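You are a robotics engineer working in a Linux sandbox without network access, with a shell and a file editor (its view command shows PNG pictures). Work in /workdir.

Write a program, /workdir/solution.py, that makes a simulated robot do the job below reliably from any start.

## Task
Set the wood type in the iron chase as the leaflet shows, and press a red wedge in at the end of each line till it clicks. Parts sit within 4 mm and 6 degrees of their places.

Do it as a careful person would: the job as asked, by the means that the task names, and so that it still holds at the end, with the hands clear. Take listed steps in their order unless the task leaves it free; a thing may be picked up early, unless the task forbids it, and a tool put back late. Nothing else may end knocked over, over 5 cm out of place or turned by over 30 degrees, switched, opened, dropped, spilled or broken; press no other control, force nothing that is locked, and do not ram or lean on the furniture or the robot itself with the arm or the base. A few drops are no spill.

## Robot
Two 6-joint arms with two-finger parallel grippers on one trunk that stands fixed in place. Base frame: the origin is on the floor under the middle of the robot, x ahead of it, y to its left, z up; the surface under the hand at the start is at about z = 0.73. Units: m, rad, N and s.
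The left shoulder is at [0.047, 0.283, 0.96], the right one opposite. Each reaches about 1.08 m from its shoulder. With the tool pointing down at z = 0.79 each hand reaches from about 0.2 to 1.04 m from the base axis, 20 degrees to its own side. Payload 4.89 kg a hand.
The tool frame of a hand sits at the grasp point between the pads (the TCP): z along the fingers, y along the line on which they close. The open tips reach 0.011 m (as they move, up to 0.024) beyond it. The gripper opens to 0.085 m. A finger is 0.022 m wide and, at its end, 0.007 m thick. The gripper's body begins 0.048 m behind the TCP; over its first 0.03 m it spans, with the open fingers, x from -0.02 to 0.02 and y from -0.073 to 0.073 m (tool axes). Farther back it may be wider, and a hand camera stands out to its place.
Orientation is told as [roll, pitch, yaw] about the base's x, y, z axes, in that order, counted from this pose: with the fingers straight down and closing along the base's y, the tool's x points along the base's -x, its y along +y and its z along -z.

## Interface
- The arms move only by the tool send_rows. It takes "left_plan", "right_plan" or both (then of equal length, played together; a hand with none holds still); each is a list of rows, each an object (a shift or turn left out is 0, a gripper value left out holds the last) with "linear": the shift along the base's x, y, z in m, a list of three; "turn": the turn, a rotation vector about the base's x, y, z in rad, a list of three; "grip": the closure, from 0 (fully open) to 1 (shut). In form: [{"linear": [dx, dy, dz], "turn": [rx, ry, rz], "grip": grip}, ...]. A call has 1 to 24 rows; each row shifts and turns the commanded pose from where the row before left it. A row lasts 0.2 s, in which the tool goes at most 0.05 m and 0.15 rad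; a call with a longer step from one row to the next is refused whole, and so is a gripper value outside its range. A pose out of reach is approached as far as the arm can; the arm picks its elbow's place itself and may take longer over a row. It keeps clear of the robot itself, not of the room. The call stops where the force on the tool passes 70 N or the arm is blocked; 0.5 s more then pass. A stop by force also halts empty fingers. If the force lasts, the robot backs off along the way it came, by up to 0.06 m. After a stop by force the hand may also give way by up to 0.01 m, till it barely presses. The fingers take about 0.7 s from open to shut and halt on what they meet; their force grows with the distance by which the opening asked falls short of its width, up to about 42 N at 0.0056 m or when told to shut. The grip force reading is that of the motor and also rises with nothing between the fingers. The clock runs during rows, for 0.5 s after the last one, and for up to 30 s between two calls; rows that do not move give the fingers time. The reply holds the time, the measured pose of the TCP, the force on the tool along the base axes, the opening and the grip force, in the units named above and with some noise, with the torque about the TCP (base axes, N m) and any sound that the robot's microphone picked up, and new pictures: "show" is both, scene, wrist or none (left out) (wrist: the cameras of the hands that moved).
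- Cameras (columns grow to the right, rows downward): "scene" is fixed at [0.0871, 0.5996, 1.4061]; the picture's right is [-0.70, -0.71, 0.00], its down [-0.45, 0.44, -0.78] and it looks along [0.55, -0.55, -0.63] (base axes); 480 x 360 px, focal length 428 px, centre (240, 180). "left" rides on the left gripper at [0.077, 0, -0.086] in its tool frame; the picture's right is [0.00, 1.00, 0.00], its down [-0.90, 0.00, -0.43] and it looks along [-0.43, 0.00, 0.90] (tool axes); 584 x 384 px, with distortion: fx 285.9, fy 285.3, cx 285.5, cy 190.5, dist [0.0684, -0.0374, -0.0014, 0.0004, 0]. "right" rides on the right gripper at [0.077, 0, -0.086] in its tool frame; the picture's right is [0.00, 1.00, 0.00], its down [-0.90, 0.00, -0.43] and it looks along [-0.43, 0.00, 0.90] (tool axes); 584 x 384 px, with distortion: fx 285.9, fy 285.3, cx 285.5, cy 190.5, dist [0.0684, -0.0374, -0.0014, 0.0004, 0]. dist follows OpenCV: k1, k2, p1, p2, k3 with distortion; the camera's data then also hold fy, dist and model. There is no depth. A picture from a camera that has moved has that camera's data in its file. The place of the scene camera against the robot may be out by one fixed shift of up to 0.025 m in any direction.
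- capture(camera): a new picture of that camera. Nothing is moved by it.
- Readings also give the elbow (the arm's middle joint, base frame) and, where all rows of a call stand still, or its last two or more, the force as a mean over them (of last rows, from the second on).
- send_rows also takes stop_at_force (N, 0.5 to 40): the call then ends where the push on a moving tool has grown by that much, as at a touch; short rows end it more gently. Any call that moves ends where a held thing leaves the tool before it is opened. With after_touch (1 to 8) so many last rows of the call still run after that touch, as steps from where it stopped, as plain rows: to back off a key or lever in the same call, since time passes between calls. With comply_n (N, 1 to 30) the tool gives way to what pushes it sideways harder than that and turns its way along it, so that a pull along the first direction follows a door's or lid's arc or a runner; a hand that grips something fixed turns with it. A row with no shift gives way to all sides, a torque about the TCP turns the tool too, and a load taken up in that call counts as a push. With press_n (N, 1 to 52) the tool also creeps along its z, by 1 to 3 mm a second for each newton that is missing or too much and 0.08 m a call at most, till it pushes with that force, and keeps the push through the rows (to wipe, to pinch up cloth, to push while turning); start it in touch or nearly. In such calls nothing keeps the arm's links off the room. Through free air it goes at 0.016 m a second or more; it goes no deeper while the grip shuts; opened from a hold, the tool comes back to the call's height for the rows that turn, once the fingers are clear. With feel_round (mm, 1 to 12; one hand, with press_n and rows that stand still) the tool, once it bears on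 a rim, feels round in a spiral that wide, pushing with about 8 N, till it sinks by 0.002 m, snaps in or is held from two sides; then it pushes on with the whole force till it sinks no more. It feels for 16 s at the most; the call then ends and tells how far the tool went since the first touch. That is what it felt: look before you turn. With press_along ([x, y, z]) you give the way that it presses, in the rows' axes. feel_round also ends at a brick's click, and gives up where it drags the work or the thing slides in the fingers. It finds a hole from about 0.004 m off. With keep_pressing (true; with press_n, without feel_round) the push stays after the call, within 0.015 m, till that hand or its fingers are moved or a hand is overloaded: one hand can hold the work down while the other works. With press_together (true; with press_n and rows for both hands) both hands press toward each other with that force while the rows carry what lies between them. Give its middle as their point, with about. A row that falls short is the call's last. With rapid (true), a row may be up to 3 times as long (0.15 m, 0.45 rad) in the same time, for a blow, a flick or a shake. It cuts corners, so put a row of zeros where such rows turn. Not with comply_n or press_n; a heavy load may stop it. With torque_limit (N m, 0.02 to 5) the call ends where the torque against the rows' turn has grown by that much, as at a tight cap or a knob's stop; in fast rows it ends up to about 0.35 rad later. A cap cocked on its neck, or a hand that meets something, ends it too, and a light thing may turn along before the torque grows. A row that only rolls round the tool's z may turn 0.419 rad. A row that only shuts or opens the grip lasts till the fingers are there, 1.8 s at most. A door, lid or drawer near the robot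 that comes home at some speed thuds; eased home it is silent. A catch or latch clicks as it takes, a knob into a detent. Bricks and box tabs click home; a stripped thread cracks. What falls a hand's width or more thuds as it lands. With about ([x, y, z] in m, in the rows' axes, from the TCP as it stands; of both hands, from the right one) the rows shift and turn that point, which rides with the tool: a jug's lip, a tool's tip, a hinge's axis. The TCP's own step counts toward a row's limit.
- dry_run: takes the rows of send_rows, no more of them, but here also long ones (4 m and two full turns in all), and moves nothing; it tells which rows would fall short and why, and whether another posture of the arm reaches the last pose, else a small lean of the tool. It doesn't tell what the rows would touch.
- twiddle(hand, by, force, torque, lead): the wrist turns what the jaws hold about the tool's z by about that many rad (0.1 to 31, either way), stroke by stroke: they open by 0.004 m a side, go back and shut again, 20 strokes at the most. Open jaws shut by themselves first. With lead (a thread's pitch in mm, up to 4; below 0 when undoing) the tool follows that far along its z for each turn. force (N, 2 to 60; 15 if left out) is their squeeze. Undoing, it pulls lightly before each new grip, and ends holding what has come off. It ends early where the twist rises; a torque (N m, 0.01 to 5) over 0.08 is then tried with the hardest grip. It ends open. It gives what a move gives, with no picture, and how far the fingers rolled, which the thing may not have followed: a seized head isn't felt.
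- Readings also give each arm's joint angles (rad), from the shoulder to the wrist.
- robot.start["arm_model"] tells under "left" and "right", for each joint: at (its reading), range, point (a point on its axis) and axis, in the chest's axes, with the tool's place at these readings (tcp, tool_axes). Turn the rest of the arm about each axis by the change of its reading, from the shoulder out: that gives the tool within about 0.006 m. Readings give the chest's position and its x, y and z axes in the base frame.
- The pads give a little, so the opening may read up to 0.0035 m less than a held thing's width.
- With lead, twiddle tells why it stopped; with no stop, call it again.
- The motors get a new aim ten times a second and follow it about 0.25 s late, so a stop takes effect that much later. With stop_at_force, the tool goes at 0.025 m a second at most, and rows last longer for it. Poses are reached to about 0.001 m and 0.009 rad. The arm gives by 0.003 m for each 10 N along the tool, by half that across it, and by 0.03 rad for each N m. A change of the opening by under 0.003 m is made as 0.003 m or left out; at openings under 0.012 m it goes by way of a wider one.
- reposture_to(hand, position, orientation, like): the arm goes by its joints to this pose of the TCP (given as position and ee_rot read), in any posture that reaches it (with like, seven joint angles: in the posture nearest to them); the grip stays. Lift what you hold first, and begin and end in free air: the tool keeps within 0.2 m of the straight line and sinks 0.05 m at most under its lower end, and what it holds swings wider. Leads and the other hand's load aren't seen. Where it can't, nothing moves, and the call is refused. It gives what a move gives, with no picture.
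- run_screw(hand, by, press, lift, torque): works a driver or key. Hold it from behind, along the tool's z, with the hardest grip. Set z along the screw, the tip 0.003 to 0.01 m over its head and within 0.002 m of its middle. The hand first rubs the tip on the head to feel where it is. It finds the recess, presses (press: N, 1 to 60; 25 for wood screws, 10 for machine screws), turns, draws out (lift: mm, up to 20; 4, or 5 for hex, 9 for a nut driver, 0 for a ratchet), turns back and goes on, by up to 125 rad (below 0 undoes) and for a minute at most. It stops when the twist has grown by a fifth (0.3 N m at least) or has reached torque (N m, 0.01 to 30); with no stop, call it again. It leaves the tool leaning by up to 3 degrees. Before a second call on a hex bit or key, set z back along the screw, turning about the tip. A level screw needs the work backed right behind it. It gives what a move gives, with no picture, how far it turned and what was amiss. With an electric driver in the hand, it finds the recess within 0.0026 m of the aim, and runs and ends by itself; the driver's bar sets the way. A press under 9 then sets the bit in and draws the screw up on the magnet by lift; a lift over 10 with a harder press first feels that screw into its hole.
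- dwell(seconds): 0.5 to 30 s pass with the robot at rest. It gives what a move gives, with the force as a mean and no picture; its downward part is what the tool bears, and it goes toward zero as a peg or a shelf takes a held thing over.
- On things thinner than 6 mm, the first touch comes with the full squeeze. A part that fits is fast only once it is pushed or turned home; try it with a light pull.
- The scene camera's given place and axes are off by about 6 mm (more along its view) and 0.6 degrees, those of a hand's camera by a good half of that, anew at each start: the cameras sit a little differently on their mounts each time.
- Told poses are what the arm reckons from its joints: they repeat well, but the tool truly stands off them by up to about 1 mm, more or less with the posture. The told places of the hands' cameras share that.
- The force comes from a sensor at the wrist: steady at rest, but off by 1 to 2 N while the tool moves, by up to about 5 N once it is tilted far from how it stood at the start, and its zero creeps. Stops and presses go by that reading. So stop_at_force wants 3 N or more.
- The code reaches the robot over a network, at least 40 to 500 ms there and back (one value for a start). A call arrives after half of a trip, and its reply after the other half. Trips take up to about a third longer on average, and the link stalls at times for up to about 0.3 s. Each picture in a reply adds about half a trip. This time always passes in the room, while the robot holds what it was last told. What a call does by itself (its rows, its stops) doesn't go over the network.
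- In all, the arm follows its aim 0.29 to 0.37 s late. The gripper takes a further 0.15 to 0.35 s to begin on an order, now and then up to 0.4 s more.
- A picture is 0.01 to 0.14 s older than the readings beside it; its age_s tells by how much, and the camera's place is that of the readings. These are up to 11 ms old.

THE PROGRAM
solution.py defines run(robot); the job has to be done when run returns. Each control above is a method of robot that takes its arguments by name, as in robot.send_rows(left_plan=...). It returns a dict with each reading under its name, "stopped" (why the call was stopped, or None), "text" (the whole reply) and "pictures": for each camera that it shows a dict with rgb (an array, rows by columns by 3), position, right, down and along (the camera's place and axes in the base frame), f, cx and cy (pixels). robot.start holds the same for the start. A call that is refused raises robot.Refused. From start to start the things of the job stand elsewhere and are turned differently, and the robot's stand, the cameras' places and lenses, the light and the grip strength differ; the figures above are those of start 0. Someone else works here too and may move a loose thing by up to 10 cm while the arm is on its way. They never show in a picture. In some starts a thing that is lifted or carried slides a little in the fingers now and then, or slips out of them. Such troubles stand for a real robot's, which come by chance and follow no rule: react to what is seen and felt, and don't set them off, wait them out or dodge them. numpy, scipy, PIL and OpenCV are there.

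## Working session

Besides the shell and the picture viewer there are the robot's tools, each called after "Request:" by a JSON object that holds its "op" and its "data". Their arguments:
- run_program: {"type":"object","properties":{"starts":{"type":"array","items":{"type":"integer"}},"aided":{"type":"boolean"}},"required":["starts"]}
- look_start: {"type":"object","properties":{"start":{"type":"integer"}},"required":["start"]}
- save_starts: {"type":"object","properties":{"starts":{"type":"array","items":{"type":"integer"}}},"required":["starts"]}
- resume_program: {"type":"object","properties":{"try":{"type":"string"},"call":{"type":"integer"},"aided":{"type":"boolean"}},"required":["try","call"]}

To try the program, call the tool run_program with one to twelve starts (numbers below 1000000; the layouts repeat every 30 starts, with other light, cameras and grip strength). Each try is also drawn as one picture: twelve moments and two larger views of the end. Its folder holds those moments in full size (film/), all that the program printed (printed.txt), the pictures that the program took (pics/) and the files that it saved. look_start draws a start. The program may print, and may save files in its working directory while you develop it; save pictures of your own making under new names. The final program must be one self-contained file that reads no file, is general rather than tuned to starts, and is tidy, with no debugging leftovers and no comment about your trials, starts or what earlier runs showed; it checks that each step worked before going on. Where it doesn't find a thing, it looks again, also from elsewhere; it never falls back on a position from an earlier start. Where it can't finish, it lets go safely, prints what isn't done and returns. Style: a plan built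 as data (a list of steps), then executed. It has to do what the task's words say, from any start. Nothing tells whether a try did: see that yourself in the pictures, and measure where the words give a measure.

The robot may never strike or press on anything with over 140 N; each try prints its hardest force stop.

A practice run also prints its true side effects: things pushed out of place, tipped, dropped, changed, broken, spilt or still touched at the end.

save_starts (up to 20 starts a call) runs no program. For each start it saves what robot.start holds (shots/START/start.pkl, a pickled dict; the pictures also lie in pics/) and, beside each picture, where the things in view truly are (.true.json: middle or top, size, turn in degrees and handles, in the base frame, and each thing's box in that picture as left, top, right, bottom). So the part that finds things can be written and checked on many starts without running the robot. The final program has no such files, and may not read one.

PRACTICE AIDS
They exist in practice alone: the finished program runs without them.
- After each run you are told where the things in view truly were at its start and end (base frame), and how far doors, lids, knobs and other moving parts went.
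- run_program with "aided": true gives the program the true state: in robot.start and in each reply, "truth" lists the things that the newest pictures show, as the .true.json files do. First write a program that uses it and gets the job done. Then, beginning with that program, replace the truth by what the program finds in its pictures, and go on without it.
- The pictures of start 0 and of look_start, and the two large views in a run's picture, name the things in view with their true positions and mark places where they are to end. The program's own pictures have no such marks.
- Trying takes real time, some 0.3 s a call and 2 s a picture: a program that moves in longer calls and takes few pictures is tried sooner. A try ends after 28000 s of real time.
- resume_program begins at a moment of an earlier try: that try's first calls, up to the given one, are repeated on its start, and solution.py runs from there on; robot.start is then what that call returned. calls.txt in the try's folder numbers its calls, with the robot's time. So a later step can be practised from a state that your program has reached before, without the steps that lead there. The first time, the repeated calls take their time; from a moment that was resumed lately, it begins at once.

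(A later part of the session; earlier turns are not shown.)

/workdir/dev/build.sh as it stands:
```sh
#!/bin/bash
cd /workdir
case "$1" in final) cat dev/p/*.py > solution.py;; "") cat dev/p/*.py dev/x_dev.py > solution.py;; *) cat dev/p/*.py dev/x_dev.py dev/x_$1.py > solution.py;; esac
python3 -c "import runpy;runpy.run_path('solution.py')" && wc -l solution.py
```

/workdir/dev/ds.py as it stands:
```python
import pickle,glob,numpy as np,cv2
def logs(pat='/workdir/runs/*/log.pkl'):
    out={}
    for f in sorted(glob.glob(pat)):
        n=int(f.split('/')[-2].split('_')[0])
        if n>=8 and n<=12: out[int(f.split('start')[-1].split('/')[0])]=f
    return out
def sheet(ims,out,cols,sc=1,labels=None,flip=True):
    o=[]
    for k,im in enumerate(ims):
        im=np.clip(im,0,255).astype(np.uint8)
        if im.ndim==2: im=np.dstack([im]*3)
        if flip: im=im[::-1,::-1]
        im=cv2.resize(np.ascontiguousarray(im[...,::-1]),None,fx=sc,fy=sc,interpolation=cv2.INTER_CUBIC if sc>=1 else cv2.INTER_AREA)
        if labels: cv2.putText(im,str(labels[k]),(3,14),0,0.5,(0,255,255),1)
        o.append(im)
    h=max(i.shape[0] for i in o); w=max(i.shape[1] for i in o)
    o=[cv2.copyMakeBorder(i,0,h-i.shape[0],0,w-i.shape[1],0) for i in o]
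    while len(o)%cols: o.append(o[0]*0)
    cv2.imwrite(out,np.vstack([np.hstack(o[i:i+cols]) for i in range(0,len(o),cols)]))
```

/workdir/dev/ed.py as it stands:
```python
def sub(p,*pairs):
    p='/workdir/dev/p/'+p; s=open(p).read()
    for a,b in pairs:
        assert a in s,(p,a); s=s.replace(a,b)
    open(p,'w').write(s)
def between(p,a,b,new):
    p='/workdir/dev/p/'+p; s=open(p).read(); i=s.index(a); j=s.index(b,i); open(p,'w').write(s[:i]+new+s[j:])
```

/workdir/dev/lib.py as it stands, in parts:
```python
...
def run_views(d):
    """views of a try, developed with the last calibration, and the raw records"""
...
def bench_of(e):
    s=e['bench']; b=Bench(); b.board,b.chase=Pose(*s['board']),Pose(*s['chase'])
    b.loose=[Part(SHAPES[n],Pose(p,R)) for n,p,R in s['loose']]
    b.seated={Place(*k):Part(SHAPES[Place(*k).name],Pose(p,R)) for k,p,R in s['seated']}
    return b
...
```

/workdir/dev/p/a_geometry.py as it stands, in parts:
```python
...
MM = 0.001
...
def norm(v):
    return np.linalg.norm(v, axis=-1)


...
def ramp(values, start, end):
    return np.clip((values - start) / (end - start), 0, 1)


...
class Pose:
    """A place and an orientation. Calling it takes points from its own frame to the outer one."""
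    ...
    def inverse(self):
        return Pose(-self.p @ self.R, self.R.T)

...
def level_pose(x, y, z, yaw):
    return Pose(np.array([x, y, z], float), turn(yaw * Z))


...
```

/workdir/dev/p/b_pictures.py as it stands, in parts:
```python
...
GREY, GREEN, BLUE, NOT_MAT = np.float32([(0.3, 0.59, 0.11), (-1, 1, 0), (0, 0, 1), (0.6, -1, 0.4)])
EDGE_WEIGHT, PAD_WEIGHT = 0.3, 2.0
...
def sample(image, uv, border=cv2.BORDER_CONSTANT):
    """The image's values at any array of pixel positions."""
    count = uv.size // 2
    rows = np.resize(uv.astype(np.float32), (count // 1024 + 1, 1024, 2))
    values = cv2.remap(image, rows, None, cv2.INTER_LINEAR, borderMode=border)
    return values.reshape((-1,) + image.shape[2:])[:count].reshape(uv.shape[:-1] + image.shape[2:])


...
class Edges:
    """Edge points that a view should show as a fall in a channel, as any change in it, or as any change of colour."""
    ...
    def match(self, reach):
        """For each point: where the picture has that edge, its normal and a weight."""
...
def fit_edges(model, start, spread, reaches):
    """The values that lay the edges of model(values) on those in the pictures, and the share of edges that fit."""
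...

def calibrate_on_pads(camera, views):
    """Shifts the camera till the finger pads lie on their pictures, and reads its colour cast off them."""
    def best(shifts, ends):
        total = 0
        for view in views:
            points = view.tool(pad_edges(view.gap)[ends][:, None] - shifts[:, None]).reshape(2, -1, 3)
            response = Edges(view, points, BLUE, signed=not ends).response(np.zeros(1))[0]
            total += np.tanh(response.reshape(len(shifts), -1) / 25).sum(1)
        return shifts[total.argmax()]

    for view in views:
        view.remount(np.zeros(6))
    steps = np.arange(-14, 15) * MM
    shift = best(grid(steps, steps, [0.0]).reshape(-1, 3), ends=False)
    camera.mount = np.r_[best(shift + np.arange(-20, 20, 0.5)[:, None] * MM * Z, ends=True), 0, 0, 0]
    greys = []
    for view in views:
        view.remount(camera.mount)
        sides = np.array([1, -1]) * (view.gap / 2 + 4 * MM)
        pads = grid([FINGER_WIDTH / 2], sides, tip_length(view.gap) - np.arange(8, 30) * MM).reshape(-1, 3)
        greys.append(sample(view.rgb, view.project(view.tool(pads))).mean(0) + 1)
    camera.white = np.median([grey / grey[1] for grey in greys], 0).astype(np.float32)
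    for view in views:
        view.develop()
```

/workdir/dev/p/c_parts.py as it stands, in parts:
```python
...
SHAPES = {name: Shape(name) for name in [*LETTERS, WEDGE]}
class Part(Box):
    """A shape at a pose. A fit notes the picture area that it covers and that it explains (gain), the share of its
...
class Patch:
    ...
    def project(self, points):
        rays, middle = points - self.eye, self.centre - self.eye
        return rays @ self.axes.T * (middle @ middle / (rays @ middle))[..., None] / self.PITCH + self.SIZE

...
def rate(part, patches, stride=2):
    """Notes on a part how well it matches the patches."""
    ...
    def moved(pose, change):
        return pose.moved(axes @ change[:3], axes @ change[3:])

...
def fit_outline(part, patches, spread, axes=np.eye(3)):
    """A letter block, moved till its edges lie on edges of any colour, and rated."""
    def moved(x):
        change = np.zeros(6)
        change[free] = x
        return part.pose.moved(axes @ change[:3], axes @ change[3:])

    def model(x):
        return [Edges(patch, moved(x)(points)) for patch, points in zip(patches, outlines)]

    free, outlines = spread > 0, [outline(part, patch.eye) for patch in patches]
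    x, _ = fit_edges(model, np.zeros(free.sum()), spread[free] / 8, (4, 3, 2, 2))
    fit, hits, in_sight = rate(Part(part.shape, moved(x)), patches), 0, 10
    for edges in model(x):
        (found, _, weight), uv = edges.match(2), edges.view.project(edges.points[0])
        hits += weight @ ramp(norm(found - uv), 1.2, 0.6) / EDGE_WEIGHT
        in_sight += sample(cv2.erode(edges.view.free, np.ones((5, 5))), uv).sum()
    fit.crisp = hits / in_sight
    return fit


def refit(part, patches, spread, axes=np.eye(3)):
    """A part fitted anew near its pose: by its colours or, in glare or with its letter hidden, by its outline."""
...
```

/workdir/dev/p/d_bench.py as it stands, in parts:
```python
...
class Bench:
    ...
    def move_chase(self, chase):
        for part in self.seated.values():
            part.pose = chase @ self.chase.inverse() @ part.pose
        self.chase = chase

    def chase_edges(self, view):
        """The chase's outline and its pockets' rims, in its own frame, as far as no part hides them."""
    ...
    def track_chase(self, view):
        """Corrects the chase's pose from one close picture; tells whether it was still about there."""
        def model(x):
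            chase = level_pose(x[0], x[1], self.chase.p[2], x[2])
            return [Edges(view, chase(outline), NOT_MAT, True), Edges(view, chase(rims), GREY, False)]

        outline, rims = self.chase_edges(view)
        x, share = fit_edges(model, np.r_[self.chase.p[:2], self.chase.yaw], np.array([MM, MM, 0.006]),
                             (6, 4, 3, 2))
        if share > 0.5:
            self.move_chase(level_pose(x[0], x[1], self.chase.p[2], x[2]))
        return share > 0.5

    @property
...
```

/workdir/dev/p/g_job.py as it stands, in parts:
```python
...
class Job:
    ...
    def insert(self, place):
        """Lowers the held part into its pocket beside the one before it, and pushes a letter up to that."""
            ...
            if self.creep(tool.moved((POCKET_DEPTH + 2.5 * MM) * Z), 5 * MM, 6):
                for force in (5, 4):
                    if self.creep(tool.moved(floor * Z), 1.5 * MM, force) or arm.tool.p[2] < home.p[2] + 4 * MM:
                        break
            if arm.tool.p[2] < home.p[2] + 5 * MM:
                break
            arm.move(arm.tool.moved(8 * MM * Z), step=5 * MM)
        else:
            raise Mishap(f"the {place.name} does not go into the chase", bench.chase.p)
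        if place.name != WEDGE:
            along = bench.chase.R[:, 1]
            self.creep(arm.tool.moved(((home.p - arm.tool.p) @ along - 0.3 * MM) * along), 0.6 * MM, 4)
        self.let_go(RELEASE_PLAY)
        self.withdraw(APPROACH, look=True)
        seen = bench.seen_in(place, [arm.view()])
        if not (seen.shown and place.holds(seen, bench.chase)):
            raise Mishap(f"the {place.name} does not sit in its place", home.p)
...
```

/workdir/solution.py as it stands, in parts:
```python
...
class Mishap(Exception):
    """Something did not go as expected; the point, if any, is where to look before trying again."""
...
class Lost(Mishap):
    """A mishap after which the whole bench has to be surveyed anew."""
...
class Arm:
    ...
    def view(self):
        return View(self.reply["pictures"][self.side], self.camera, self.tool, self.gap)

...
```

View /tmp/a.png

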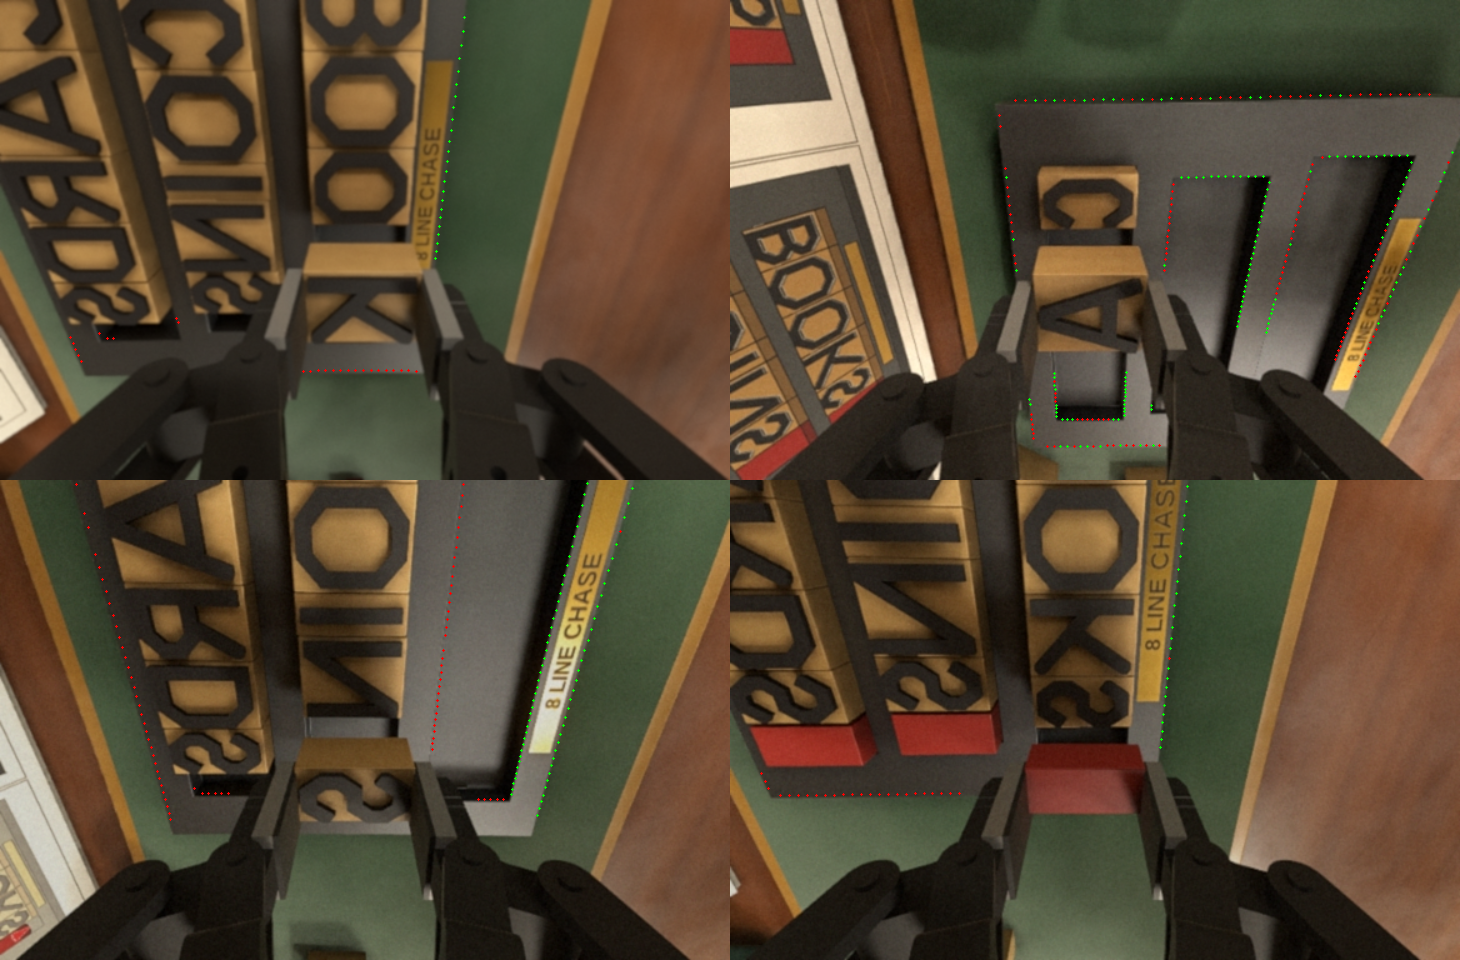

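```bash
cd /workdir/dev; cat > t_n.py <<'E'
from lib import *
rng=np.random.default_rng(0); res=[]
def share(b,v):
    outline,rims=b.chase_edges(v)
    def model(x):
        c=level_pose(x[0],x[1],b.chase.p[2],x[2]); return [Edges(v,c(outline),NOT_MAT,True),Edges(v,c(rims),GREY,False)]
    x0=np.r_[b.chase.p[:2],b.chase.yaw]
    x,s=fit_edges(model,x0,np.array([MM,MM,0.006]),(6,4,3,2)); out=[s]
    for M in (model(x),model(x)[:1]):
      for reach,a,c in ((2,1.2,0.6),(3,3,1.5)):
        hits,n=0,3
        for ed in M:
            (f,_,w),uv=ed.match(reach),v.project(ed.points[0]); hits+=w@ramp(norm(f-uv),a,c)/EDGE_WEIGHT; n+=sample(cv2.erode(v.free,np.ones((5,5))),uv).sum()
        out.append(hits/n)
    return out
for run in sys.argv[1:]:
    V,E=run_views(run)
    for i,e in enumerate(E):
        if e['tag'].startswith('carry/insert'):
            b=bench_of(e); v=V[i]; n,p,R=e['held']; b.loose.append(Part(SHAPES[n],v.tool@Pose(p,R).inverse()))
            c0=b.chase; out=[share(b,v)]
            for r in (0.008,0.02,0.05):
                a=rng.uniform(0,6.3); b.move_chase(c0.moved(r*np.array([np.cos(a),np.sin(a),0]))); out.append(share(b,v))
            res.append(out)
res=np.array(res); print(len(res))
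for k in range(res.shape[2]): print(k,'true',np.percentile(res[:,0,k],[0,1,5,50]),'moved',np.percentile(res[:,1:,k],[25,50,75,90,99]))
E
python3 t_n.py 018_start{41,42,44,47,52,56,58,59} 017_start{19,22,25} 015_start{2,5,6,15,18,20,21,27}
```

```text
333
0 true [0.44 0.53 0.67 0.88] moved [0.29 0.47 0.67 0.8  0.93]
1 true [0.3  0.37 0.49 0.66] moved [0.05 0.12 0.2  0.34 0.68]
2 true [0.38 0.5  0.57 0.74] moved [0.1  0.16 0.26 0.39 0.76]
3 true [0.16 0.19 0.26 0.46] moved [0.01 0.01 0.03 0.2  0.56]
4 true [0.22 0.24 0.32 0.52] moved [0.02 0.03 0.08 0.25 0.59]
```

```bash
cd /workdir/dev; cat > /tmp/e.py <<'E'
import sys; sys.path.insert(0,'/workdir/dev')
from ed import *
sub('b_pictures.py',('''def calibrate_on_pads(''','''def crispness(all_edges, tolerance):
    """The share of the edge points in sight for which the picture has an edge within so many pixels."""
    hits, in_sight = 0, 10
    for edges in all_edges:
        (found, _, weight), uv = edges.match(max(2, tolerance)), edges.view.project(edges.points[0])
        hits += weight @ ramp(norm(found - uv), tolerance, tolerance / 2) / EDGE_WEIGHT
        in_sight += sample(cv2.erode(edges.view.free, np.ones((5, 5))), uv).sum()
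    return hits / in_sight


def calibrate_on_pads('''))
between('c_parts.py','    fit, hits, in_sight = rate(','    return fit\n\n\ndef refit','''    fit = rate(Part(part.shape, moved(x)), patches)
    fit.crisp = crispness(model(x), 1.2)
''')
sub('d_bench.py',('''        if share > 0.5:
            self.move_chase(level_pose(x[0], x[1], self.chase.p[2], x[2]))
        return share > 0.5
''','''        there = crispness(model(x), 3) > 0.25
        if there and share > 0.5:
            self.move_chase(level_pose(x[0], x[1], self.chase.p[2], x[2]))
        return there
'''),('''        x, share = fit_edges(model, np.r_[self.chase.p[:2], self.chase.yaw], np.array([MM, MM, 0.006]),
                             (6, 4, 3, 2))
''','''        x, share = fit_edges(model, np.r_[self.chase.p[:2], self.chase.yaw], np.array([MM, MM, 0.006]), (6, 4, 3, 2))
'''))
sub('g_job.py',('''raise Mishap(f"the {place.name} does not go into the chase", bench.chase.p)''','''raise Lost(f"the {place.name} does not go into the chase")'''))
E
python3 /tmp/e.py; cat > t_n.py <<'E'
from lib import *
C=[]; _c=crispness
def crispness(e,t):
    r=_c(e,t); C.append(r); return r
import lib; lib.crispness=crispness
for run in sys.argv[1:]:
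    V,E=run_views(run)
    for i,e in enumerate(E):
        if e['tag'].startswith('carry/insert'):
            b=bench_of(e); v=V[i]; n,p,R=e['held']; b.loose.append(Part(SHAPES[n],v.tool@Pose(p,R).inverse())); b.track_chase(v)
print(len(C),np.percentile(C,[0,0.5,1,5,50]))
E
python3 t_n.py 018_start{41,42,44,47,52,56,58,59} 017_start{19,22,23,25} 015_start{2,5,6,15,18,20,21,27} 014_start{1,4,7,9,10,13,16,24} 016_start{11,12,14,17}; python3 t_j.py 017_start25 | grep -- '->'; cd ..; dev/build.sh final; awk 'length>120' solution.py
```

```text
540 [0.33 0.45 0.48 0.54 0.71]
    -> ['C26 mis0.13 gain1020 area2915 @[814.8, 1.6, 776.5] y-51 up[0.29 0.33 0.9 ] c0.58']
    -> ['I0 mis0.16 gain1580 area2496 @[789.1, 47.2, 782.2] y-105 up[ 0. -0.  1.] c0.00']
    -> ['O0 mis0.16 gain1434 area2307 @[801.5, 84.5, 782.2] y90 up[0. 0. 1.] c0.00']
    -> ['w90 mis0.02 gain2562 area2864 @[812.4, 150.1, 766.2] y-180 up[ 1. -0.  0.] c0.00']
    -> ['w0 mis0.11 gain4166 area2763 @[835.2, 91.7, 780.7] y89 up[-0.  0.  1.] c0.00']
1833 solution.py
```

Request:
{"op": "run_program", "data": {"starts": [30,61,93,68,99,70,73,76,84,49,53,55]}}

```text
start 30: the program ran to its end; ended at 926 s after 294 calls; force stops 0; side effects: none; picture: runs/019_start30/film.png
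truly, at the start (base frame, m): letter c block middle [0.708, -0.084, 0.754], turned 21.0 degrees; letter a block middle [0.65, 0.348, 0.754], turned -110.0 degrees; letter r block middle [0.817, 0.428, 0.754], turned 178.0 degrees; letter d block middle [0.772, 0.266, 0.754], turned 132.0 degrees; letter s block middle [0.59, -0.213, 0.75], turned -112.0 degrees; letter c block middle [0.766, -0.081, 0.754], turned -151.0 degrees; letter o block middle [0.862, 0.1, 0.754], turned -176.0 degrees; letter i block middle [0.571, 0.362, 0.742], turned 71.0 degrees; letter n block middle [0.777, -0.237, 0.75], turned -140.0 degrees; letter s block middle [0.713, 0.314, 0.754], turned -90.0 degrees; letter b block middle [0.732, 0.39, 0.754], turned 77.0 degrees; letter o block middle [0.847, 0.303, 0.754], turned 104.0 degrees; letter o block middle [0.747, -0.01, 0.754], turned -76.0 degrees; letter k block middle [0.822, -0.034, 0.754], turned 169.0 degrees; letter s block middle [0.822, -0.173, 0.754], turned 100.0 degrees; red wedge middle [0.649, 0.495, 0.74], turned -179.0 degrees
truly, at the end (base frame, m): letter c block middle [0.798, 0.061, 0.76], turned -90.0 degrees; letter a block middle [0.798, 0.089, 0.76], turned -90.0 degrees; letter r block middle [0.798, 0.118, 0.76], turned -90.0 degrees; letter d block middle [0.798, 0.144, 0.76], turned -90.0 degrees; letter s block middle [0.744, 0.165, 0.76], turned -89.0 degrees; letter c block middle [0.744, 0.066, 0.76], turned -90.0 degrees; letter o block middle [0.745, 0.092, 0.76], turned -90.0 degrees; letter i block middle [0.744, 0.114, 0.76], turned -90.0 degrees; letter n block middle [0.745, 0.137, 0.76], turned 90.0 degrees; letter s block middle [0.799, 0.168, 0.76], turned -90.0 degrees; letter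 b block middle [0.69, 0.06, 0.76], turned -90.0 degrees; letter o block middle [0.69, 0.117, 0.76], turned 90.0 degrees; letter o block middle [0.69, 0.087, 0.76], turned 90.0 degrees; letter k block middle [0.69, 0.146, 0.76], turned -90.0 degrees; letter s block middle [0.69, 0.171, 0.76], turned -90.0 degrees; red wedge middle [0.69, 0.192, 0.758], turned -90.0 degrees
The three lines are set and their wedges have clicked.

start 61: the program ran to its end; ended at 966 s after 335 calls; force stops 0; side effects: none; picture: runs/019_start61/film.png
truly, at the start (base frame, m): letter c block middle [0.608, -0.14, 0.754], turned 162.0 degrees; letter a block middle [0.647, 0.498, 0.747], turned -15.0 degrees; letter r block middle [0.842, 0.406, 0.754], turned 84.0 degrees; letter d block middle [0.758, 0.299, 0.754], turned 39.0 degrees; letter s block middle [0.647, -0.054, 0.754], turned -171.0 degrees; letter c block middle [0.827, -0.106, 0.754], turned -174.0 degrees; letter o block middle [0.829, -0.03, 0.754], turned -91.0 degrees; letter i block middle [0.641, 0.268, 0.754], turned 87.0 degrees; letter n block middle [0.839, -0.233, 0.751], turned 59.0 degrees; letter s block middle [0.808, 0.361, 0.754], turned -76.0 degrees; letter b block middle [0.782, 0.444, 0.754], turned -175.0 degrees; letter o block middle [0.829, 0.28, 0.754], turned -93.0 degrees; letter o block middle [0.739, -0.046, 0.754], turned -170.0 degrees; letter k block middle [0.754, -0.098, 0.754], turned -92.0 degrees; letter s block middle [0.679, -0.119, 0.754], turned -103.0 degrees; red wedge middle [0.618, 0.359, 0.752], turned 139.0 degrees
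truly, at the end (base frame, m): letter c block middle [0.798, 0.061, 0.76], turned -90.0 degrees; letter a block middle [0.798, 0.089, 0.76], turned -90.0 degrees; letter r block middle [0.798, 0.118, 0.76], turned -90.0 degrees; letter d block middle [0.798, 0.145, 0.76], turned -90.0 degrees; letter s block middle [0.798, 0.169, 0.76], turned -90.0 degrees; letter c block middle [0.744, 0.066, 0.76], turned -90.0 degrees; letter o block middle [0.69, 0.087, 0.76], turned -90.0 degrees; letter i block middle [0.744, 0.115, 0.76], turned 90.0 degrees; letter n block middle [0.744, 0.137, 0.76], turned -90.0 degrees; letter s block middle [0.69, 0.171, 0.76], turned 90.0 degrees; letter b block middle [0.69, 0.06, 0.76], turned -90.0 degrees; letter o block middle [0.744, 0.092, 0.76], turned 90.0 degrees; letter o block middle [0.69, 0.117, 0.76], turned -90.0 degrees; letter k block middle [0.69, 0.146, 0.76], turned -90.0 degrees; letter s block middle [0.744, 0.164, 0.76], turned 90.0 degrees; red wedge middle [0.798, 0.19, 0.758], turned -91.0 degrees
The three lines are set and their wedges have clicked.

start 93: the program ran to its end; ended at 773 s after 283 calls; force stops 0; side effects: none; picture: runs/019_start93/film.png
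truly, at the start (base frame, m): letter c block middle [0.763, -0.208, 0.754], turned -22.0 degrees; letter a block middle [0.623, 0.301, 0.754], turned 37.0 degrees; letter r block middle [0.789, 0.445, 0.754], turned 97.0 degrees; letter d block middle [0.724, 0.271, 0.754], turned 28.0 degrees; letter s block middle [0.55, -0.203, 0.754], turned -30.0 degrees; letter c block middle [0.779, -0.098, 0.754], turned -87.0 degrees; letter o block middle [0.779, -0.03, 0.754], turned -91.0 degrees; letter i block middle [0.53, 0.305, 0.742], turned -149.0 degrees; letter n block middle [0.622, -0.234, 0.75], turned -6.0 degrees; letter s block middle [0.807, 0.361, 0.754], turned -141.0 degrees; letter b block middle [0.669, 0.423, 0.754], turned -174.0 degrees; letter o block middle [0.779, 0.28, 0.754], turned -93.0 degrees; letter o block middle [0.704, -0.03, 0.754], turned -88.0 degrees; letter k block middle [0.721, -0.099, 0.754], turned -137.0 degrees; letter s block middle [0.551, -0.056, 0.754], turned -149.0 degrees; red wedge middle [0.643, 0.499, 0.74], turned 157.0 degrees
truly, at the end (base frame, m): letter c block middle [0.748, 0.062, 0.76], turned -90.0 degrees; letter a block middle [0.748, 0.089, 0.76], turned -90.0 degrees; letter r block middle [0.748, 0.119, 0.76], turned -90.0 degrees; letter d block middle [0.748, 0.145, 0.76], turned -90.0 degrees; letter s block middle [0.748, 0.169, 0.76], turned 90.0 degrees; letter c block middle [0.694, 0.067, 0.76], turned -90.0 degrees; letter o block middle [0.64, 0.117, 0.76], turned -90.0 degrees; letter i block middle [0.694, 0.115, 0.76], turned 90.0 degrees; letter n block middle [0.694, 0.138, 0.76], turned -90.0 degrees; letter s block middle [0.64, 0.171, 0.76], turned 90.0 degrees; letter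 b block middle [0.64, 0.06, 0.76], turned -90.0 degrees; letter o block middle [0.694, 0.093, 0.76], turned -90.0 degrees; letter o block middle [0.64, 0.087, 0.76], turned -90.0 degrees; letter k block middle [0.64, 0.146, 0.76], turned -90.0 degrees; letter s block middle [0.694, 0.164, 0.76], turned 90.0 degrees; red wedge middle [0.64, 0.192, 0.758], turned -90.0 degrees
The three lines are set and their wedges have clicked.

start 68: the program ran to its end; ended at 1054 s after 374 calls; force stops 0; side effects: none; picture: runs/019_start68/film.png
truly, at the start (base frame, m): letter c block middle [0.819, -0.154, 0.754], turned -72.0 degrees; letter a block middle [0.784, 0.305, 0.754], turned 3.0 degrees; letter r block middle [0.929, 0.416, 0.754], turned -93.0 degrees; letter d block middle [0.848, 0.307, 0.754], turned -109.0 degrees; letter s block middle [0.761, -0.203, 0.754], turned 114.0 degrees; letter c block middle [0.929, -0.098, 0.754], turned -87.0 degrees; letter o block middle [0.927, -0.019, 0.754], turned 82.0 degrees; letter i block middle [0.732, 0.302, 0.754], turned -178.0 degrees; letter n block middle [0.963, -0.154, 0.754], turned -86.0 degrees; letter s block middle [0.929, 0.348, 0.754], turned -94.0 degrees; letter b block middle [0.794, 0.437, 0.754], turned 178.0 degrees; letter o block middle [0.95, 0.266, 0.754], turned -3.0 degrees; letter o block middle [0.854, -0.03, 0.754], turned -88.0 degrees; letter k block middle [0.854, -0.078, 0.754], turned 97.0 degrees; letter s block middle [0.739, -0.145, 0.754], turned -116.0 degrees; red wedge middle [0.738, 0.403, 0.752], turned -59.0 degrees
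truly, at the end (base frame, m): letter c block middle [0.898, 0.061, 0.76], turned -90.0 degrees; letter a block middle [0.898, 0.089, 0.76], turned -90.0 degrees; letter r block middle [0.898, 0.118, 0.76], turned -90.0 degrees; letter d block middle [0.898, 0.145, 0.76], turned -90.0 degrees; letter s block middle [0.79, 0.171, 0.76], turned 90.0 degrees; letter c block middle [0.844, 0.066, 0.76], turned -90.0 degrees; letter o block middle [0.79, 0.117, 0.76], turned 90.0 degrees; letter i block middle [0.844, 0.115, 0.76], turned 90.0 degrees; letter n block middle [0.844, 0.137, 0.76], turned -90.0 degrees; letter s block middle [0.844, 0.164, 0.76], turned 90.0 degrees; letter b block middle [0.79, 0.06, 0.76], turned -90.0 degrees; letter o block middle [0.844, 0.093, 0.76], turned 90.0 degrees; letter o block middle [0.79, 0.087, 0.76], turned 90.0 degrees; letter k block middle [0.79, 0.146, 0.76], turned -90.0 degrees; letter s block middle [0.898, 0.169, 0.76], turned 90.0 degrees; red wedge middle [0.79, 0.192, 0.758], turned -91.0 degrees
set the K of BOOKS: the K is not between the fingers as it should be
press in the wedge of CARDS: the left arm was stopped on its way: stopped in row 17 (left hand): the held thing left the tool; the commanded pose is now the measured one
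The three lines are set and their wedges have clicked.

start 99: the program ran to its end; ended at 961 s after 308 calls; force stops 0; side effects: none; picture: runs/019_start99/film.png
truly, at the start (base frame, m): letter c block middle [0.772, -0.058, 0.754], turned -125.0 degrees; letter a block middle [0.756, 0.467, 0.754], turned 18.0 degrees; letter r block middle [0.949, 0.516, 0.754], turned -36.0 degrees; letter d block middle [0.854, 0.38, 0.754], turned -88.0 degrees; letter s block middle [0.938, -0.04, 0.754], turned -18.0 degrees; letter c block middle [0.948, 0.019, 0.754], turned -84.0 degrees; letter o block middle [0.929, 0.07, 0.754], turned -91.0 degrees; letter i block middle [0.671, 0.481, 0.742], turned -81.0 degrees; letter n block middle [0.901, -0.116, 0.754], turned -36.0 degrees; letter s block middle [0.806, 0.44, 0.754], turned 0.0 degrees; letter b block middle [0.854, 0.516, 0.754], turned -89.0 degrees; letter o block middle [0.929, 0.38, 0.754], turned -93.0 degrees; letter o block middle [0.848, 0.06, 0.754], turned -123.0 degrees; letter k block middle [0.854, 0.002, 0.754], turned -92.0 degrees; letter s block middle [0.716, 0.071, 0.754], turned 40.0 degrees; red wedge middle [0.779, 0.516, 0.752], turned -90.0 degrees
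truly, at the end (base frame, m): letter c block middle [0.898, 0.161, 0.76], turned -90.0 degrees; letter a block middle [0.898, 0.189, 0.76], turned -90.0 degrees; letter r block middle [0.898, 0.218, 0.76], turned -90.0 degrees; letter d block middle [0.899, 0.244, 0.76], turned -90.0 degrees; letter s block middle [0.79, 0.271, 0.76], turned -90.0 degrees; letter c block middle [0.845, 0.166, 0.76], turned -90.0 degrees; letter o block middle [0.79, 0.217, 0.76], turned 90.0 degrees; letter i block middle [0.845, 0.214, 0.76], turned 90.0 degrees; letter n block middle [0.845, 0.237, 0.76], turned -90.0 degrees; letter s block middle [0.898, 0.268, 0.76], turned 90.0 degrees; letter b block middle [0.79, 0.16, 0.76], turned -90.0 degrees; letter o block middle [0.791, 0.187, 0.76], turned 90.0 degrees; letter o block middle [0.845, 0.192, 0.76], turned -90.0 degrees; letter k block middle [0.791, 0.246, 0.76], turned -90.0 degrees; letter s block middle [0.844, 0.264, 0.76], turned 90.0 degrees; red wedge middle [0.844, 0.285, 0.758], turned 90.0 degrees
The three lines are set and their wedges have clicked.

start 70: the program ran to its end; ended at 1054 s after 339 calls; force stops 0; side effects: none; picture: runs/019_start70/film.png
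truly, at the start (base frame, m): letter c block middle [0.655, -0.203, 0.754], turned -73.0 degrees; letter a block middle [0.603, 0.36, 0.754], turned 94.0 degrees; letter r block middle [0.829, 0.416, 0.754], turned -93.0 degrees; letter d block middle [0.756, 0.3, 0.754], turned -90.0 degrees; letter s block middle [0.576, -0.124, 0.74], turned 23.0 degrees; letter c block middle [0.829, -0.098, 0.754], turned -87.0 degrees; letter o block middle [0.829, -0.03, 0.754], turned -91.0 degrees; letter i block middle [0.56, 0.271, 0.742], turned -91.0 degrees; letter n block middle [0.839, -0.215, 0.754], turned -174.0 degrees; letter s block middle [0.829, 0.348, 0.754], turned -94.0 degrees; letter b block middle [0.754, 0.416, 0.754], turned -89.0 degrees; letter o block middle [0.808, 0.286, 0.754], turned 178.0 degrees; letter o block middle [0.754, -0.03, 0.754], turned -88.0 degrees; letter k block middle [0.72, -0.098, 0.754], turned -29.0 degrees; letter s block middle [0.736, -0.236, 0.751], turned -143.0 degrees; red wedge middle [0.682, 0.492, 0.739], turned -95.0 degrees
truly, at the end (base frame, m): letter c block middle [0.798, 0.061, 0.76], turned -90.0 degrees; letter a block middle [0.798, 0.089, 0.76], turned -90.0 degrees; letter r block middle [0.798, 0.118, 0.76], turned -90.0 degrees; letter d block middle [0.798, 0.144, 0.76], turned -90.0 degrees; letter s block middle [0.69, 0.171, 0.76], turned -91.0 degrees; letter c block middle [0.744, 0.066, 0.76], turned -90.0 degrees; letter o block middle [0.69, 0.117, 0.76], turned 90.0 degrees; letter i block middle [0.744, 0.114, 0.76], turned -90.0 degrees; letter n block middle [0.745, 0.137, 0.76], turned 90.0 degrees; letter s block middle [0.798, 0.169, 0.76], turned 90.0 degrees; letter b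 block middle [0.69, 0.06, 0.76], turned -90.0 degrees; letter o block middle [0.744, 0.092, 0.76], turned -90.0 degrees; letter o block middle [0.69, 0.087, 0.76], turned -90.0 degrees; letter k block middle [0.69, 0.146, 0.76], turned -90.0 degrees; letter s block middle [0.745, 0.165, 0.76], turned -90.0 degrees; red wedge middle [0.69, 0.192, 0.758], turned -91.0 degrees
set the A of CARDS: the left arm was stopped on its way: stopped in row 7 (left hand): the held thing left the tool; the commanded pose is now the measured one
set the S of BOOKS: something new lies near the S
The three lines are set and their wedges have clicked.

start 73: the program ran to its end; ended at 1176 s after 396 calls; force stops 0; side effects: none; picture: runs/019_start73/film.png
truly, at the start (base frame, m): letter c block middle [0.769, -0.092, 0.754], turned -95.0 degrees; letter a block middle [0.569, 0.475, 0.754], turned -23.0 degrees; letter r block middle [0.779, 0.466, 0.754], turned -93.0 degrees; letter d block middle [0.704, 0.33, 0.754], turned -88.0 degrees; letter s block middle [0.64, -0.066, 0.754], turned 26.0 degrees; letter c block middle [0.812, 0.123, 0.754], turned 4.0 degrees; letter o block middle [0.79, 0.009, 0.754], turned -15.0 degrees; letter i block middle [0.524, 0.364, 0.737], turned -12.0 degrees; letter n block middle [0.791, -0.204, 0.746], turned -107.0 degrees; letter s block middle [0.779, 0.398, 0.754], turned -94.0 degrees; letter b block middle [0.694, 0.493, 0.754], turned -151.0 degrees; letter o block middle [0.774, 0.31, 0.754], turned 168.0 degrees; letter o block middle [0.702, 0.029, 0.754], turned 111.0 degrees; letter k block middle [0.704, -0.048, 0.754], turned -92.0 degrees; letter s block middle [0.588, -0.12, 0.754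], turned -170.0 degrees; red wedge middle [0.634, 0.383, 0.752], turned -75.0 degrees
truly, at the end (base frame, m): letter c block middle [0.694, 0.116, 0.76], turned -90.0 degrees; letter a block middle [0.748, 0.139, 0.76], turned -90.0 degrees; letter r block middle [0.748, 0.168, 0.76], turned -90.0 degrees; letter d block middle [0.748, 0.195, 0.76], turned -90.0 degrees; letter s block middle [0.694, 0.213, 0.76], turned 90.0 degrees; letter c block middle [0.748, 0.111, 0.76], turned -90.0 degrees; letter o block middle [0.694, 0.142, 0.76], turned 90.0 degrees; letter i block middle [0.694, 0.164, 0.76], turned 90.0 degrees; letter n block middle [0.694, 0.187, 0.76], turned -90.0 degrees; letter s block middle [0.64, 0.221, 0.76], turned 90.0 degrees; letter b block middle [0.64, 0.11, 0.76], turned -90.0 degrees; letter o block middle [0.64, 0.167, 0.76], turned 90.0 degrees; letter o block middle [0.64, 0.137, 0.76], turned -90.0 degrees; letter k block middle [0.64, 0.196, 0.76], turned -90.0 degrees; letter s block middle [0.748, 0.219, 0.76], turned 90.0 degrees; red wedge middle [0.748, 0.24, 0.758], turned 89.0 degrees
press in the wedge of BOOKS: the right arm was stopped on its way: stopped in row 12 (right hand): the held thing left the tool; the commanded pose is now the measured one
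The three lines are set and their wedges have clicked.

start 76: the program ran to its end; ended at 1123 s after 356 calls; force stops 0; side effects: none; picture: runs/019_start76/film.png
truly, at the start (base frame, m): letter c block middle [0.708, -0.3, 0.741], turned -38.0 degrees; letter a block middle [0.712, 0.357, 0.754], turned 11.0 degrees; letter r block middle [0.879, 0.366, 0.754], turned -93.0 degrees; letter d block middle [0.804, 0.23, 0.754], turned -88.0 degrees; letter s block middle [0.83, -0.193, 0.754], turned 21.0 degrees; letter c block middle [0.863, -0.141, 0.754], turned 70.0 degrees; letter o block middle [0.85, -0.083, 0.754], turned -80.0 degrees; letter i block middle [0.672, 0.446, 0.737], turned 118.0 degrees; letter n block middle [0.696, -0.143, 0.754], turned 122.0 degrees; letter s block middle [0.895, 0.279, 0.754], turned 80.0 degrees; letter b block middle [0.824, 0.342, 0.754], turned -86.0 degrees; letter o block middle [0.879, 0.23, 0.754], turned -93.0 degrees; letter o block middle [0.779, -0.066, 0.754], turned -171.0 degrees; letter k block middle [0.781, -0.132, 0.754], turned -145.0 degrees; letter s block middle [0.878, -0.268, 0.754], turned 155.0 degrees; red wedge middle [0.667, 0.264, 0.752], turned 110.0 degrees
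truly, at the end (base frame, m): letter c block middle [0.794, 0.016, 0.76], turned -90.0 degrees; letter a block middle [0.848, 0.039, 0.76], turned -90.0 degrees; letter r block middle [0.848, 0.068, 0.76], turned -90.0 degrees; letter d block middle [0.848, 0.094, 0.76], turned -90.0 degrees; letter s block middle [0.794, 0.113, 0.76], turned 90.0 degrees; letter c block middle [0.848, 0.011, 0.76], turned -90.0 degrees; letter o block middle [0.74, 0.067, 0.76], turned -90.0 degrees; letter i block middle [0.794, 0.064, 0.76], turned -90.0 degrees; letter n block middle [0.794, 0.087, 0.76], turned -90.0 degrees; letter s block middle [0.848, 0.118, 0.76], turned -90.0 degrees; letter b block middle [0.74, 0.01, 0.76], turned -90.0 degrees; letter o block middle [0.74, 0.037, 0.76], turned 90.0 degrees; letter o block middle [0.794, 0.042, 0.76], turned 90.0 degrees; letter k block middle [0.74, 0.096, 0.76], turned -90.0 degrees; letter s block middle [0.74, 0.121, 0.76], turned -90.0 degrees; red wedge middle [0.848, 0.14, 0.758], turned 90.0 degrees
set the C of COINS: the C is not where it was
set the C of COINS: the C is not where it was
The three lines are set and their wedges have clicked.

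start 84: the program ran to its end; ended at 849 s after 305 calls; force stops 0; side effects: none; picture: runs/019_start84/film.png
truly, at the start (base frame, m): letter c block middle [0.601, -0.221, 0.754], turned -106.0 degrees; letter a block middle [0.569, 0.217, 0.742], turned 150.0 degrees; letter r block middle [0.805, 0.343, 0.754], turned 94.0 degrees; letter d block middle [0.754, 0.23, 0.754], turned -88.0 degrees; letter s block middle [0.653, -0.082, 0.754], turned -8.0 degrees; letter c block middle [0.796, -0.143, 0.754], turned -36.0 degrees; letter o block middle [0.801, -0.066, 0.754], turned -112.0 degrees; letter i block middle [0.617, 0.325, 0.754], turned -163.0 degrees; letter n block middle [0.819, -0.256, 0.754], turned -69.0 degrees; letter s block middle [0.88, 0.341, 0.746], turned 178.0 degrees; letter b block middle [0.783, 0.395, 0.754], turned 79.0 degrees; letter o block middle [0.812, 0.234, 0.754], turned -12.0 degrees; letter o block middle [0.74, -0.136, 0.754], turned 157.0 degrees; letter k block middle [0.862, 0.068, 0.754], turned 5.0 degrees; letter s block middle [0.746, -0.247, 0.754], turned 164.0 degrees; red wedge middle [0.681, 0.3, 0.752], turned 79.0 degrees
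truly, at the end (base frame, m): letter c block middle [0.798, 0.011, 0.76], turned -90.0 degrees; letter a block middle [0.798, 0.039, 0.76], turned -90.0 degrees; letter r block middle [0.798, 0.068, 0.76], turned -90.0 degrees; letter d block middle [0.798, 0.095, 0.76], turned -90.0 degrees; letter s block middle [0.798, 0.119, 0.76], turned 90.0 degrees; letter c block middle [0.744, 0.017, 0.76], turned -90.0 degrees; letter o block middle [0.69, 0.067, 0.76], turned 90.0 degrees; letter i block middle [0.744, 0.065, 0.76], turned 90.0 degrees; letter n block middle [0.744, 0.088, 0.76], turned -90.0 degrees; letter s block middle [0.69, 0.121, 0.76], turned 90.0 degrees; letter b block middle [0.69, 0.01, 0.76], turned -90.0 degrees; letter o block middle [0.69, 0.037, 0.76], turned 90.0 degrees; letter o block middle [0.744, 0.043, 0.76], turned -90.0 degrees; letter k block middle [0.69, 0.096, 0.76], turned -90.0 degrees; letter s block middle [0.744, 0.114, 0.76], turned 90.0 degrees; red wedge middle [0.798, 0.14, 0.758], turned 90.0 degrees
The three lines are set and their wedges have clicked.

start 49: the program ran to its end; ended at 776 s after 284 calls; force stops 0; side effects: none; picture: runs/019_start49/film.png
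truly, at the start (base frame, m): letter c block middle [0.582, -0.208, 0.754], turned -74.0 degrees; letter a block middle [0.569, 0.461, 0.754], turned 167.0 degrees; letter r block middle [0.779, 0.416, 0.754], turned -93.0 degrees; letter d block middle [0.674, 0.291, 0.754], turned -154.0 degrees; letter s block middle [0.535, -0.004, 0.748], turned -86.0 degrees; letter c block middle [0.808, -0.113, 0.754], turned -12.0 degrees; letter o block middle [0.779, -0.03, 0.754], turned -91.0 degrees; letter i block middle [0.575, 0.372, 0.754], turned -75.0 degrees; letter n block middle [0.727, -0.221, 0.754], turned 3.0 degrees; letter s block middle [0.779, 0.348, 0.754], turned -94.0 degrees; letter b block middle [0.723, 0.419, 0.754], turned -27.0 degrees; letter o block middle [0.779, 0.28, 0.754], turned -93.0 degrees; letter o block middle [0.704, -0.03, 0.754], turned -88.0 degrees; letter k block middle [0.704, -0.098, 0.754], turned -92.0 degrees; letter s block middle [0.799, -0.215, 0.754], turned 65.0 degrees; red wedge middle [0.617, 0.324, 0.752], turned 101.0 degrees
truly, at the end (base frame, m): letter c block middle [0.748, 0.062, 0.76], turned -90.0 degrees; letter a block middle [0.748, 0.089, 0.76], turned -90.0 degrees; letter r block middle [0.748, 0.119, 0.76], turned -90.0 degrees; letter d block middle [0.748, 0.145, 0.76], turned -90.0 degrees; letter s block middle [0.748, 0.169, 0.76], turned -90.0 degrees; letter c block middle [0.694, 0.067, 0.76], turned -90.0 degrees; letter o block middle [0.64, 0.117, 0.76], turned -90.0 degrees; letter i block middle [0.694, 0.115, 0.76], turned -90.0 degrees; letter n block middle [0.694, 0.138, 0.76], turned -90.0 degrees; letter s block middle [0.694, 0.164, 0.76], turned 90.0 degrees; letter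 b block middle [0.64, 0.06, 0.76], turned -90.0 degrees; letter o block middle [0.694, 0.093, 0.76], turned 90.0 degrees; letter o block middle [0.64, 0.087, 0.76], turned -90.0 degrees; letter k block middle [0.64, 0.146, 0.76], turned -90.0 degrees; letter s block middle [0.64, 0.171, 0.76], turned -90.0 degrees; red wedge middle [0.748, 0.19, 0.758], turned -90.0 degrees
The three lines are set and their wedges have clicked.

start 53: the program ran to its end; ended at 771 s after 280 calls; force stops 0; side effects: none; picture: runs/019_start53/film.png
truly, at the start (base frame, m): letter c block middle [0.536, -0.336, 0.749], turned -2.0 degrees; letter a block middle [0.536, 0.212, 0.754], turned -9.0 degrees; letter r block middle [0.732, 0.292, 0.754], turned -89.0 degrees; letter d block middle [0.662, 0.161, 0.754], turned 58.0 degrees; letter s block middle [0.518, -0.271, 0.754], turned 147.0 degrees; letter c block middle [0.729, -0.198, 0.754], turned -87.0 degrees; letter o block middle [0.729, -0.13, 0.754], turned -91.0 degrees; letter i block middle [0.528, 0.267, 0.754], turned 131.0 degrees; letter n block middle [0.68, -0.271, 0.754], turned 111.0 degrees; letter s block middle [0.71, 0.341, 0.754], turned -45.0 degrees; letter b block middle [0.733, 0.239, 0.754], turned -118.0 degrees; letter o block middle [0.729, 0.18, 0.754], turned -93.0 degrees; letter o block middle [0.641, -0.115, 0.754], turned -180.0 degrees; letter k block middle [0.632, -0.191, 0.754], turned -164.0 degrees; letter s block middle [0.575, -0.219, 0.754], turned 124.0 degrees; red wedge middle [0.591, 0.202, 0.752], turned 87.0 degrees
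truly, at the end (base frame, m): letter c block middle [0.644, -0.033, 0.76], turned -90.0 degrees; letter a block middle [0.697, -0.011, 0.76], turned -90.0 degrees; letter r block middle [0.698, 0.019, 0.76], turned -90.0 degrees; letter d block middle [0.698, 0.045, 0.76], turned -90.0 degrees; letter s block middle [0.698, 0.069, 0.76], turned -90.0 degrees; letter c block middle [0.698, -0.038, 0.76], turned -90.0 degrees; letter o block middle [0.589, 0.017, 0.76], turned 90.0 degrees; letter i block middle [0.644, 0.015, 0.76], turned 90.0 degrees; letter n block middle [0.644, 0.038, 0.76], turned -90.0 degrees; letter s block middle [0.589, 0.071, 0.76], turned -90.0 degrees; letter b block middle [0.59, -0.04, 0.76], turned -90.0 degrees; letter o block middle [0.589, -0.013, 0.76], turned 90.0 degrees; letter o block middle [0.643, -0.007, 0.76], turned -90.0 degrees; letter k block middle [0.59, 0.046, 0.76], turned -90.0 degrees; letter s block middle [0.644, 0.065, 0.76], turned 90.0 degrees; red wedge middle [0.59, 0.092, 0.758], turned -90.0 degrees
The three lines are set and their wedges have clicked.

start 55: the program ran to its end; ended at 704 s after 269 calls; force stops 0; side effects: none; picture: runs/019_start55/film.png
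truly, at the start (base frame, m): letter c block middle [0.677, -0.183, 0.754], turned -7.0 degrees; letter a block middle [0.702, 0.219, 0.754], turned -90.0 degrees; letter r block middle [0.908, 0.359, 0.754], turned -91.0 degrees; letter d block middle [0.804, 0.23, 0.754], turned -88.0 degrees; letter s block middle [0.853, -0.233, 0.754], turned 16.0 degrees; letter c block middle [0.909, -0.146, 0.754], turned -24.0 degrees; letter o block middle [0.879, -0.08, 0.754], turned -91.0 degrees; letter i block middle [0.621, 0.325, 0.742], turned 124.0 degrees; letter n block middle [0.671, -0.267, 0.754], turned 106.0 degrees; letter s block middle [0.879, 0.298, 0.754], turned -94.0 degrees; letter b block middle [0.827, 0.375, 0.754], turned 161.0 degrees; letter o block middle [0.879, 0.23, 0.754], turned -93.0 degrees; letter o block middle [0.804, -0.08, 0.754], turned -88.0 degrees; letter k block middle [0.784, -0.136, 0.754], turned 164.0 degrees; letter s block middle [0.783, -0.251, 0.754], turned -4.0 degrees; red wedge middle [0.739, 0.408, 0.752], turned -33.0 degrees
truly, at the end (base frame, m): letter c block middle [0.847, 0.011, 0.76], turned -90.0 degrees; letter a block middle [0.848, 0.039, 0.76], turned -90.0 degrees; letter r block middle [0.848, 0.068, 0.76], turned -90.0 degrees; letter d block middle [0.848, 0.095, 0.76], turned -90.0 degrees; letter s block middle [0.74, 0.121, 0.76], turned 90.0 degrees; letter c block middle [0.794, 0.016, 0.76], turned -90.0 degrees; letter o block middle [0.74, 0.067, 0.76], turned -90.0 degrees; letter i block middle [0.794, 0.065, 0.76], turned 90.0 degrees; letter n block middle [0.794, 0.088, 0.76], turned -90.0 degrees; letter s block middle [0.848, 0.119, 0.76], turned -90.0 degrees; letter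 b block middle [0.74, 0.01, 0.76], turned -90.0 degrees; letter o block middle [0.74, 0.037, 0.76], turned 90.0 degrees; letter o block middle [0.794, 0.043, 0.76], turned -90.0 degrees; letter k block middle [0.74, 0.096, 0.76], turned -90.0 degrees; letter s block middle [0.794, 0.114, 0.76], turned 90.0 degrees; red wedge middle [0.848, 0.14, 0.758], turned 90.0 degrees
The three lines are set and their wedges have clicked.
```

```bash
cd /workdir; cat dev/p/*.py | cmp - solution.py && echo "solution.py = clean build"; grep -nE "pickle|open\(|truth|imwrite|imread|debug|TODO" solution.py; ls runs/019_start30 runs/019_start30/film; ls runs/019_start30/pics | tail -6; for d in runs/019*; do [ -f $d/solution.py ] && cmp $d/solution.py solution.py; done
python3 - <<'E'
import glob,cv2,numpy as np
ims=[]
for s in (30,61,93,68,99,70,73,76,84,49,53,55):
    f=sorted(glob.glob(f'/workdir/runs/019_start{s}/pics/*.png')+glob.glob(f'/workdir/runs/019_start{s}/pics/*.jpg'))
    im=cv2.imread(f[-2])[0:300,110:470].copy(); print(s,len(f),f[-2].split('/')[-1])
    cv2.putText(im,str(s),(4,22),0,0.8,(0,255,255),2); ims.append(im)
cv2.imwrite('/tmp/ends.png',np.vstack([np.hstack(ims[i:i+4]) for i in range(0,12,4)]))
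E
```

```text
solution.py = clean build
runs/019_start30:
calls.txt
film
film.png
pics
printed.txt
solution.py

runs/019_start30/film:
00_0s.png
01_30s.png
02_68s.png
03_124s.png
04_165s.png
05_211s.png
06_296s.png
07_371s.png
08_464s.png
09_578s.png
10_758s.png
11_926s.png
332_left.json
332_left.png
337_left.json
337_left.png
338_left.json
338_left.png
30 100 337_left.png
61 115 379_left.png
93 94 324_left.png
68 119 421_left.png
99 97 351_left.png
70 118 385_left.png
73 149 444_left.png
76 127 403_left.png
84 102 347_left.png
49 103 326_left.png
53 95 321_left.png
55 86 309_left.png
```

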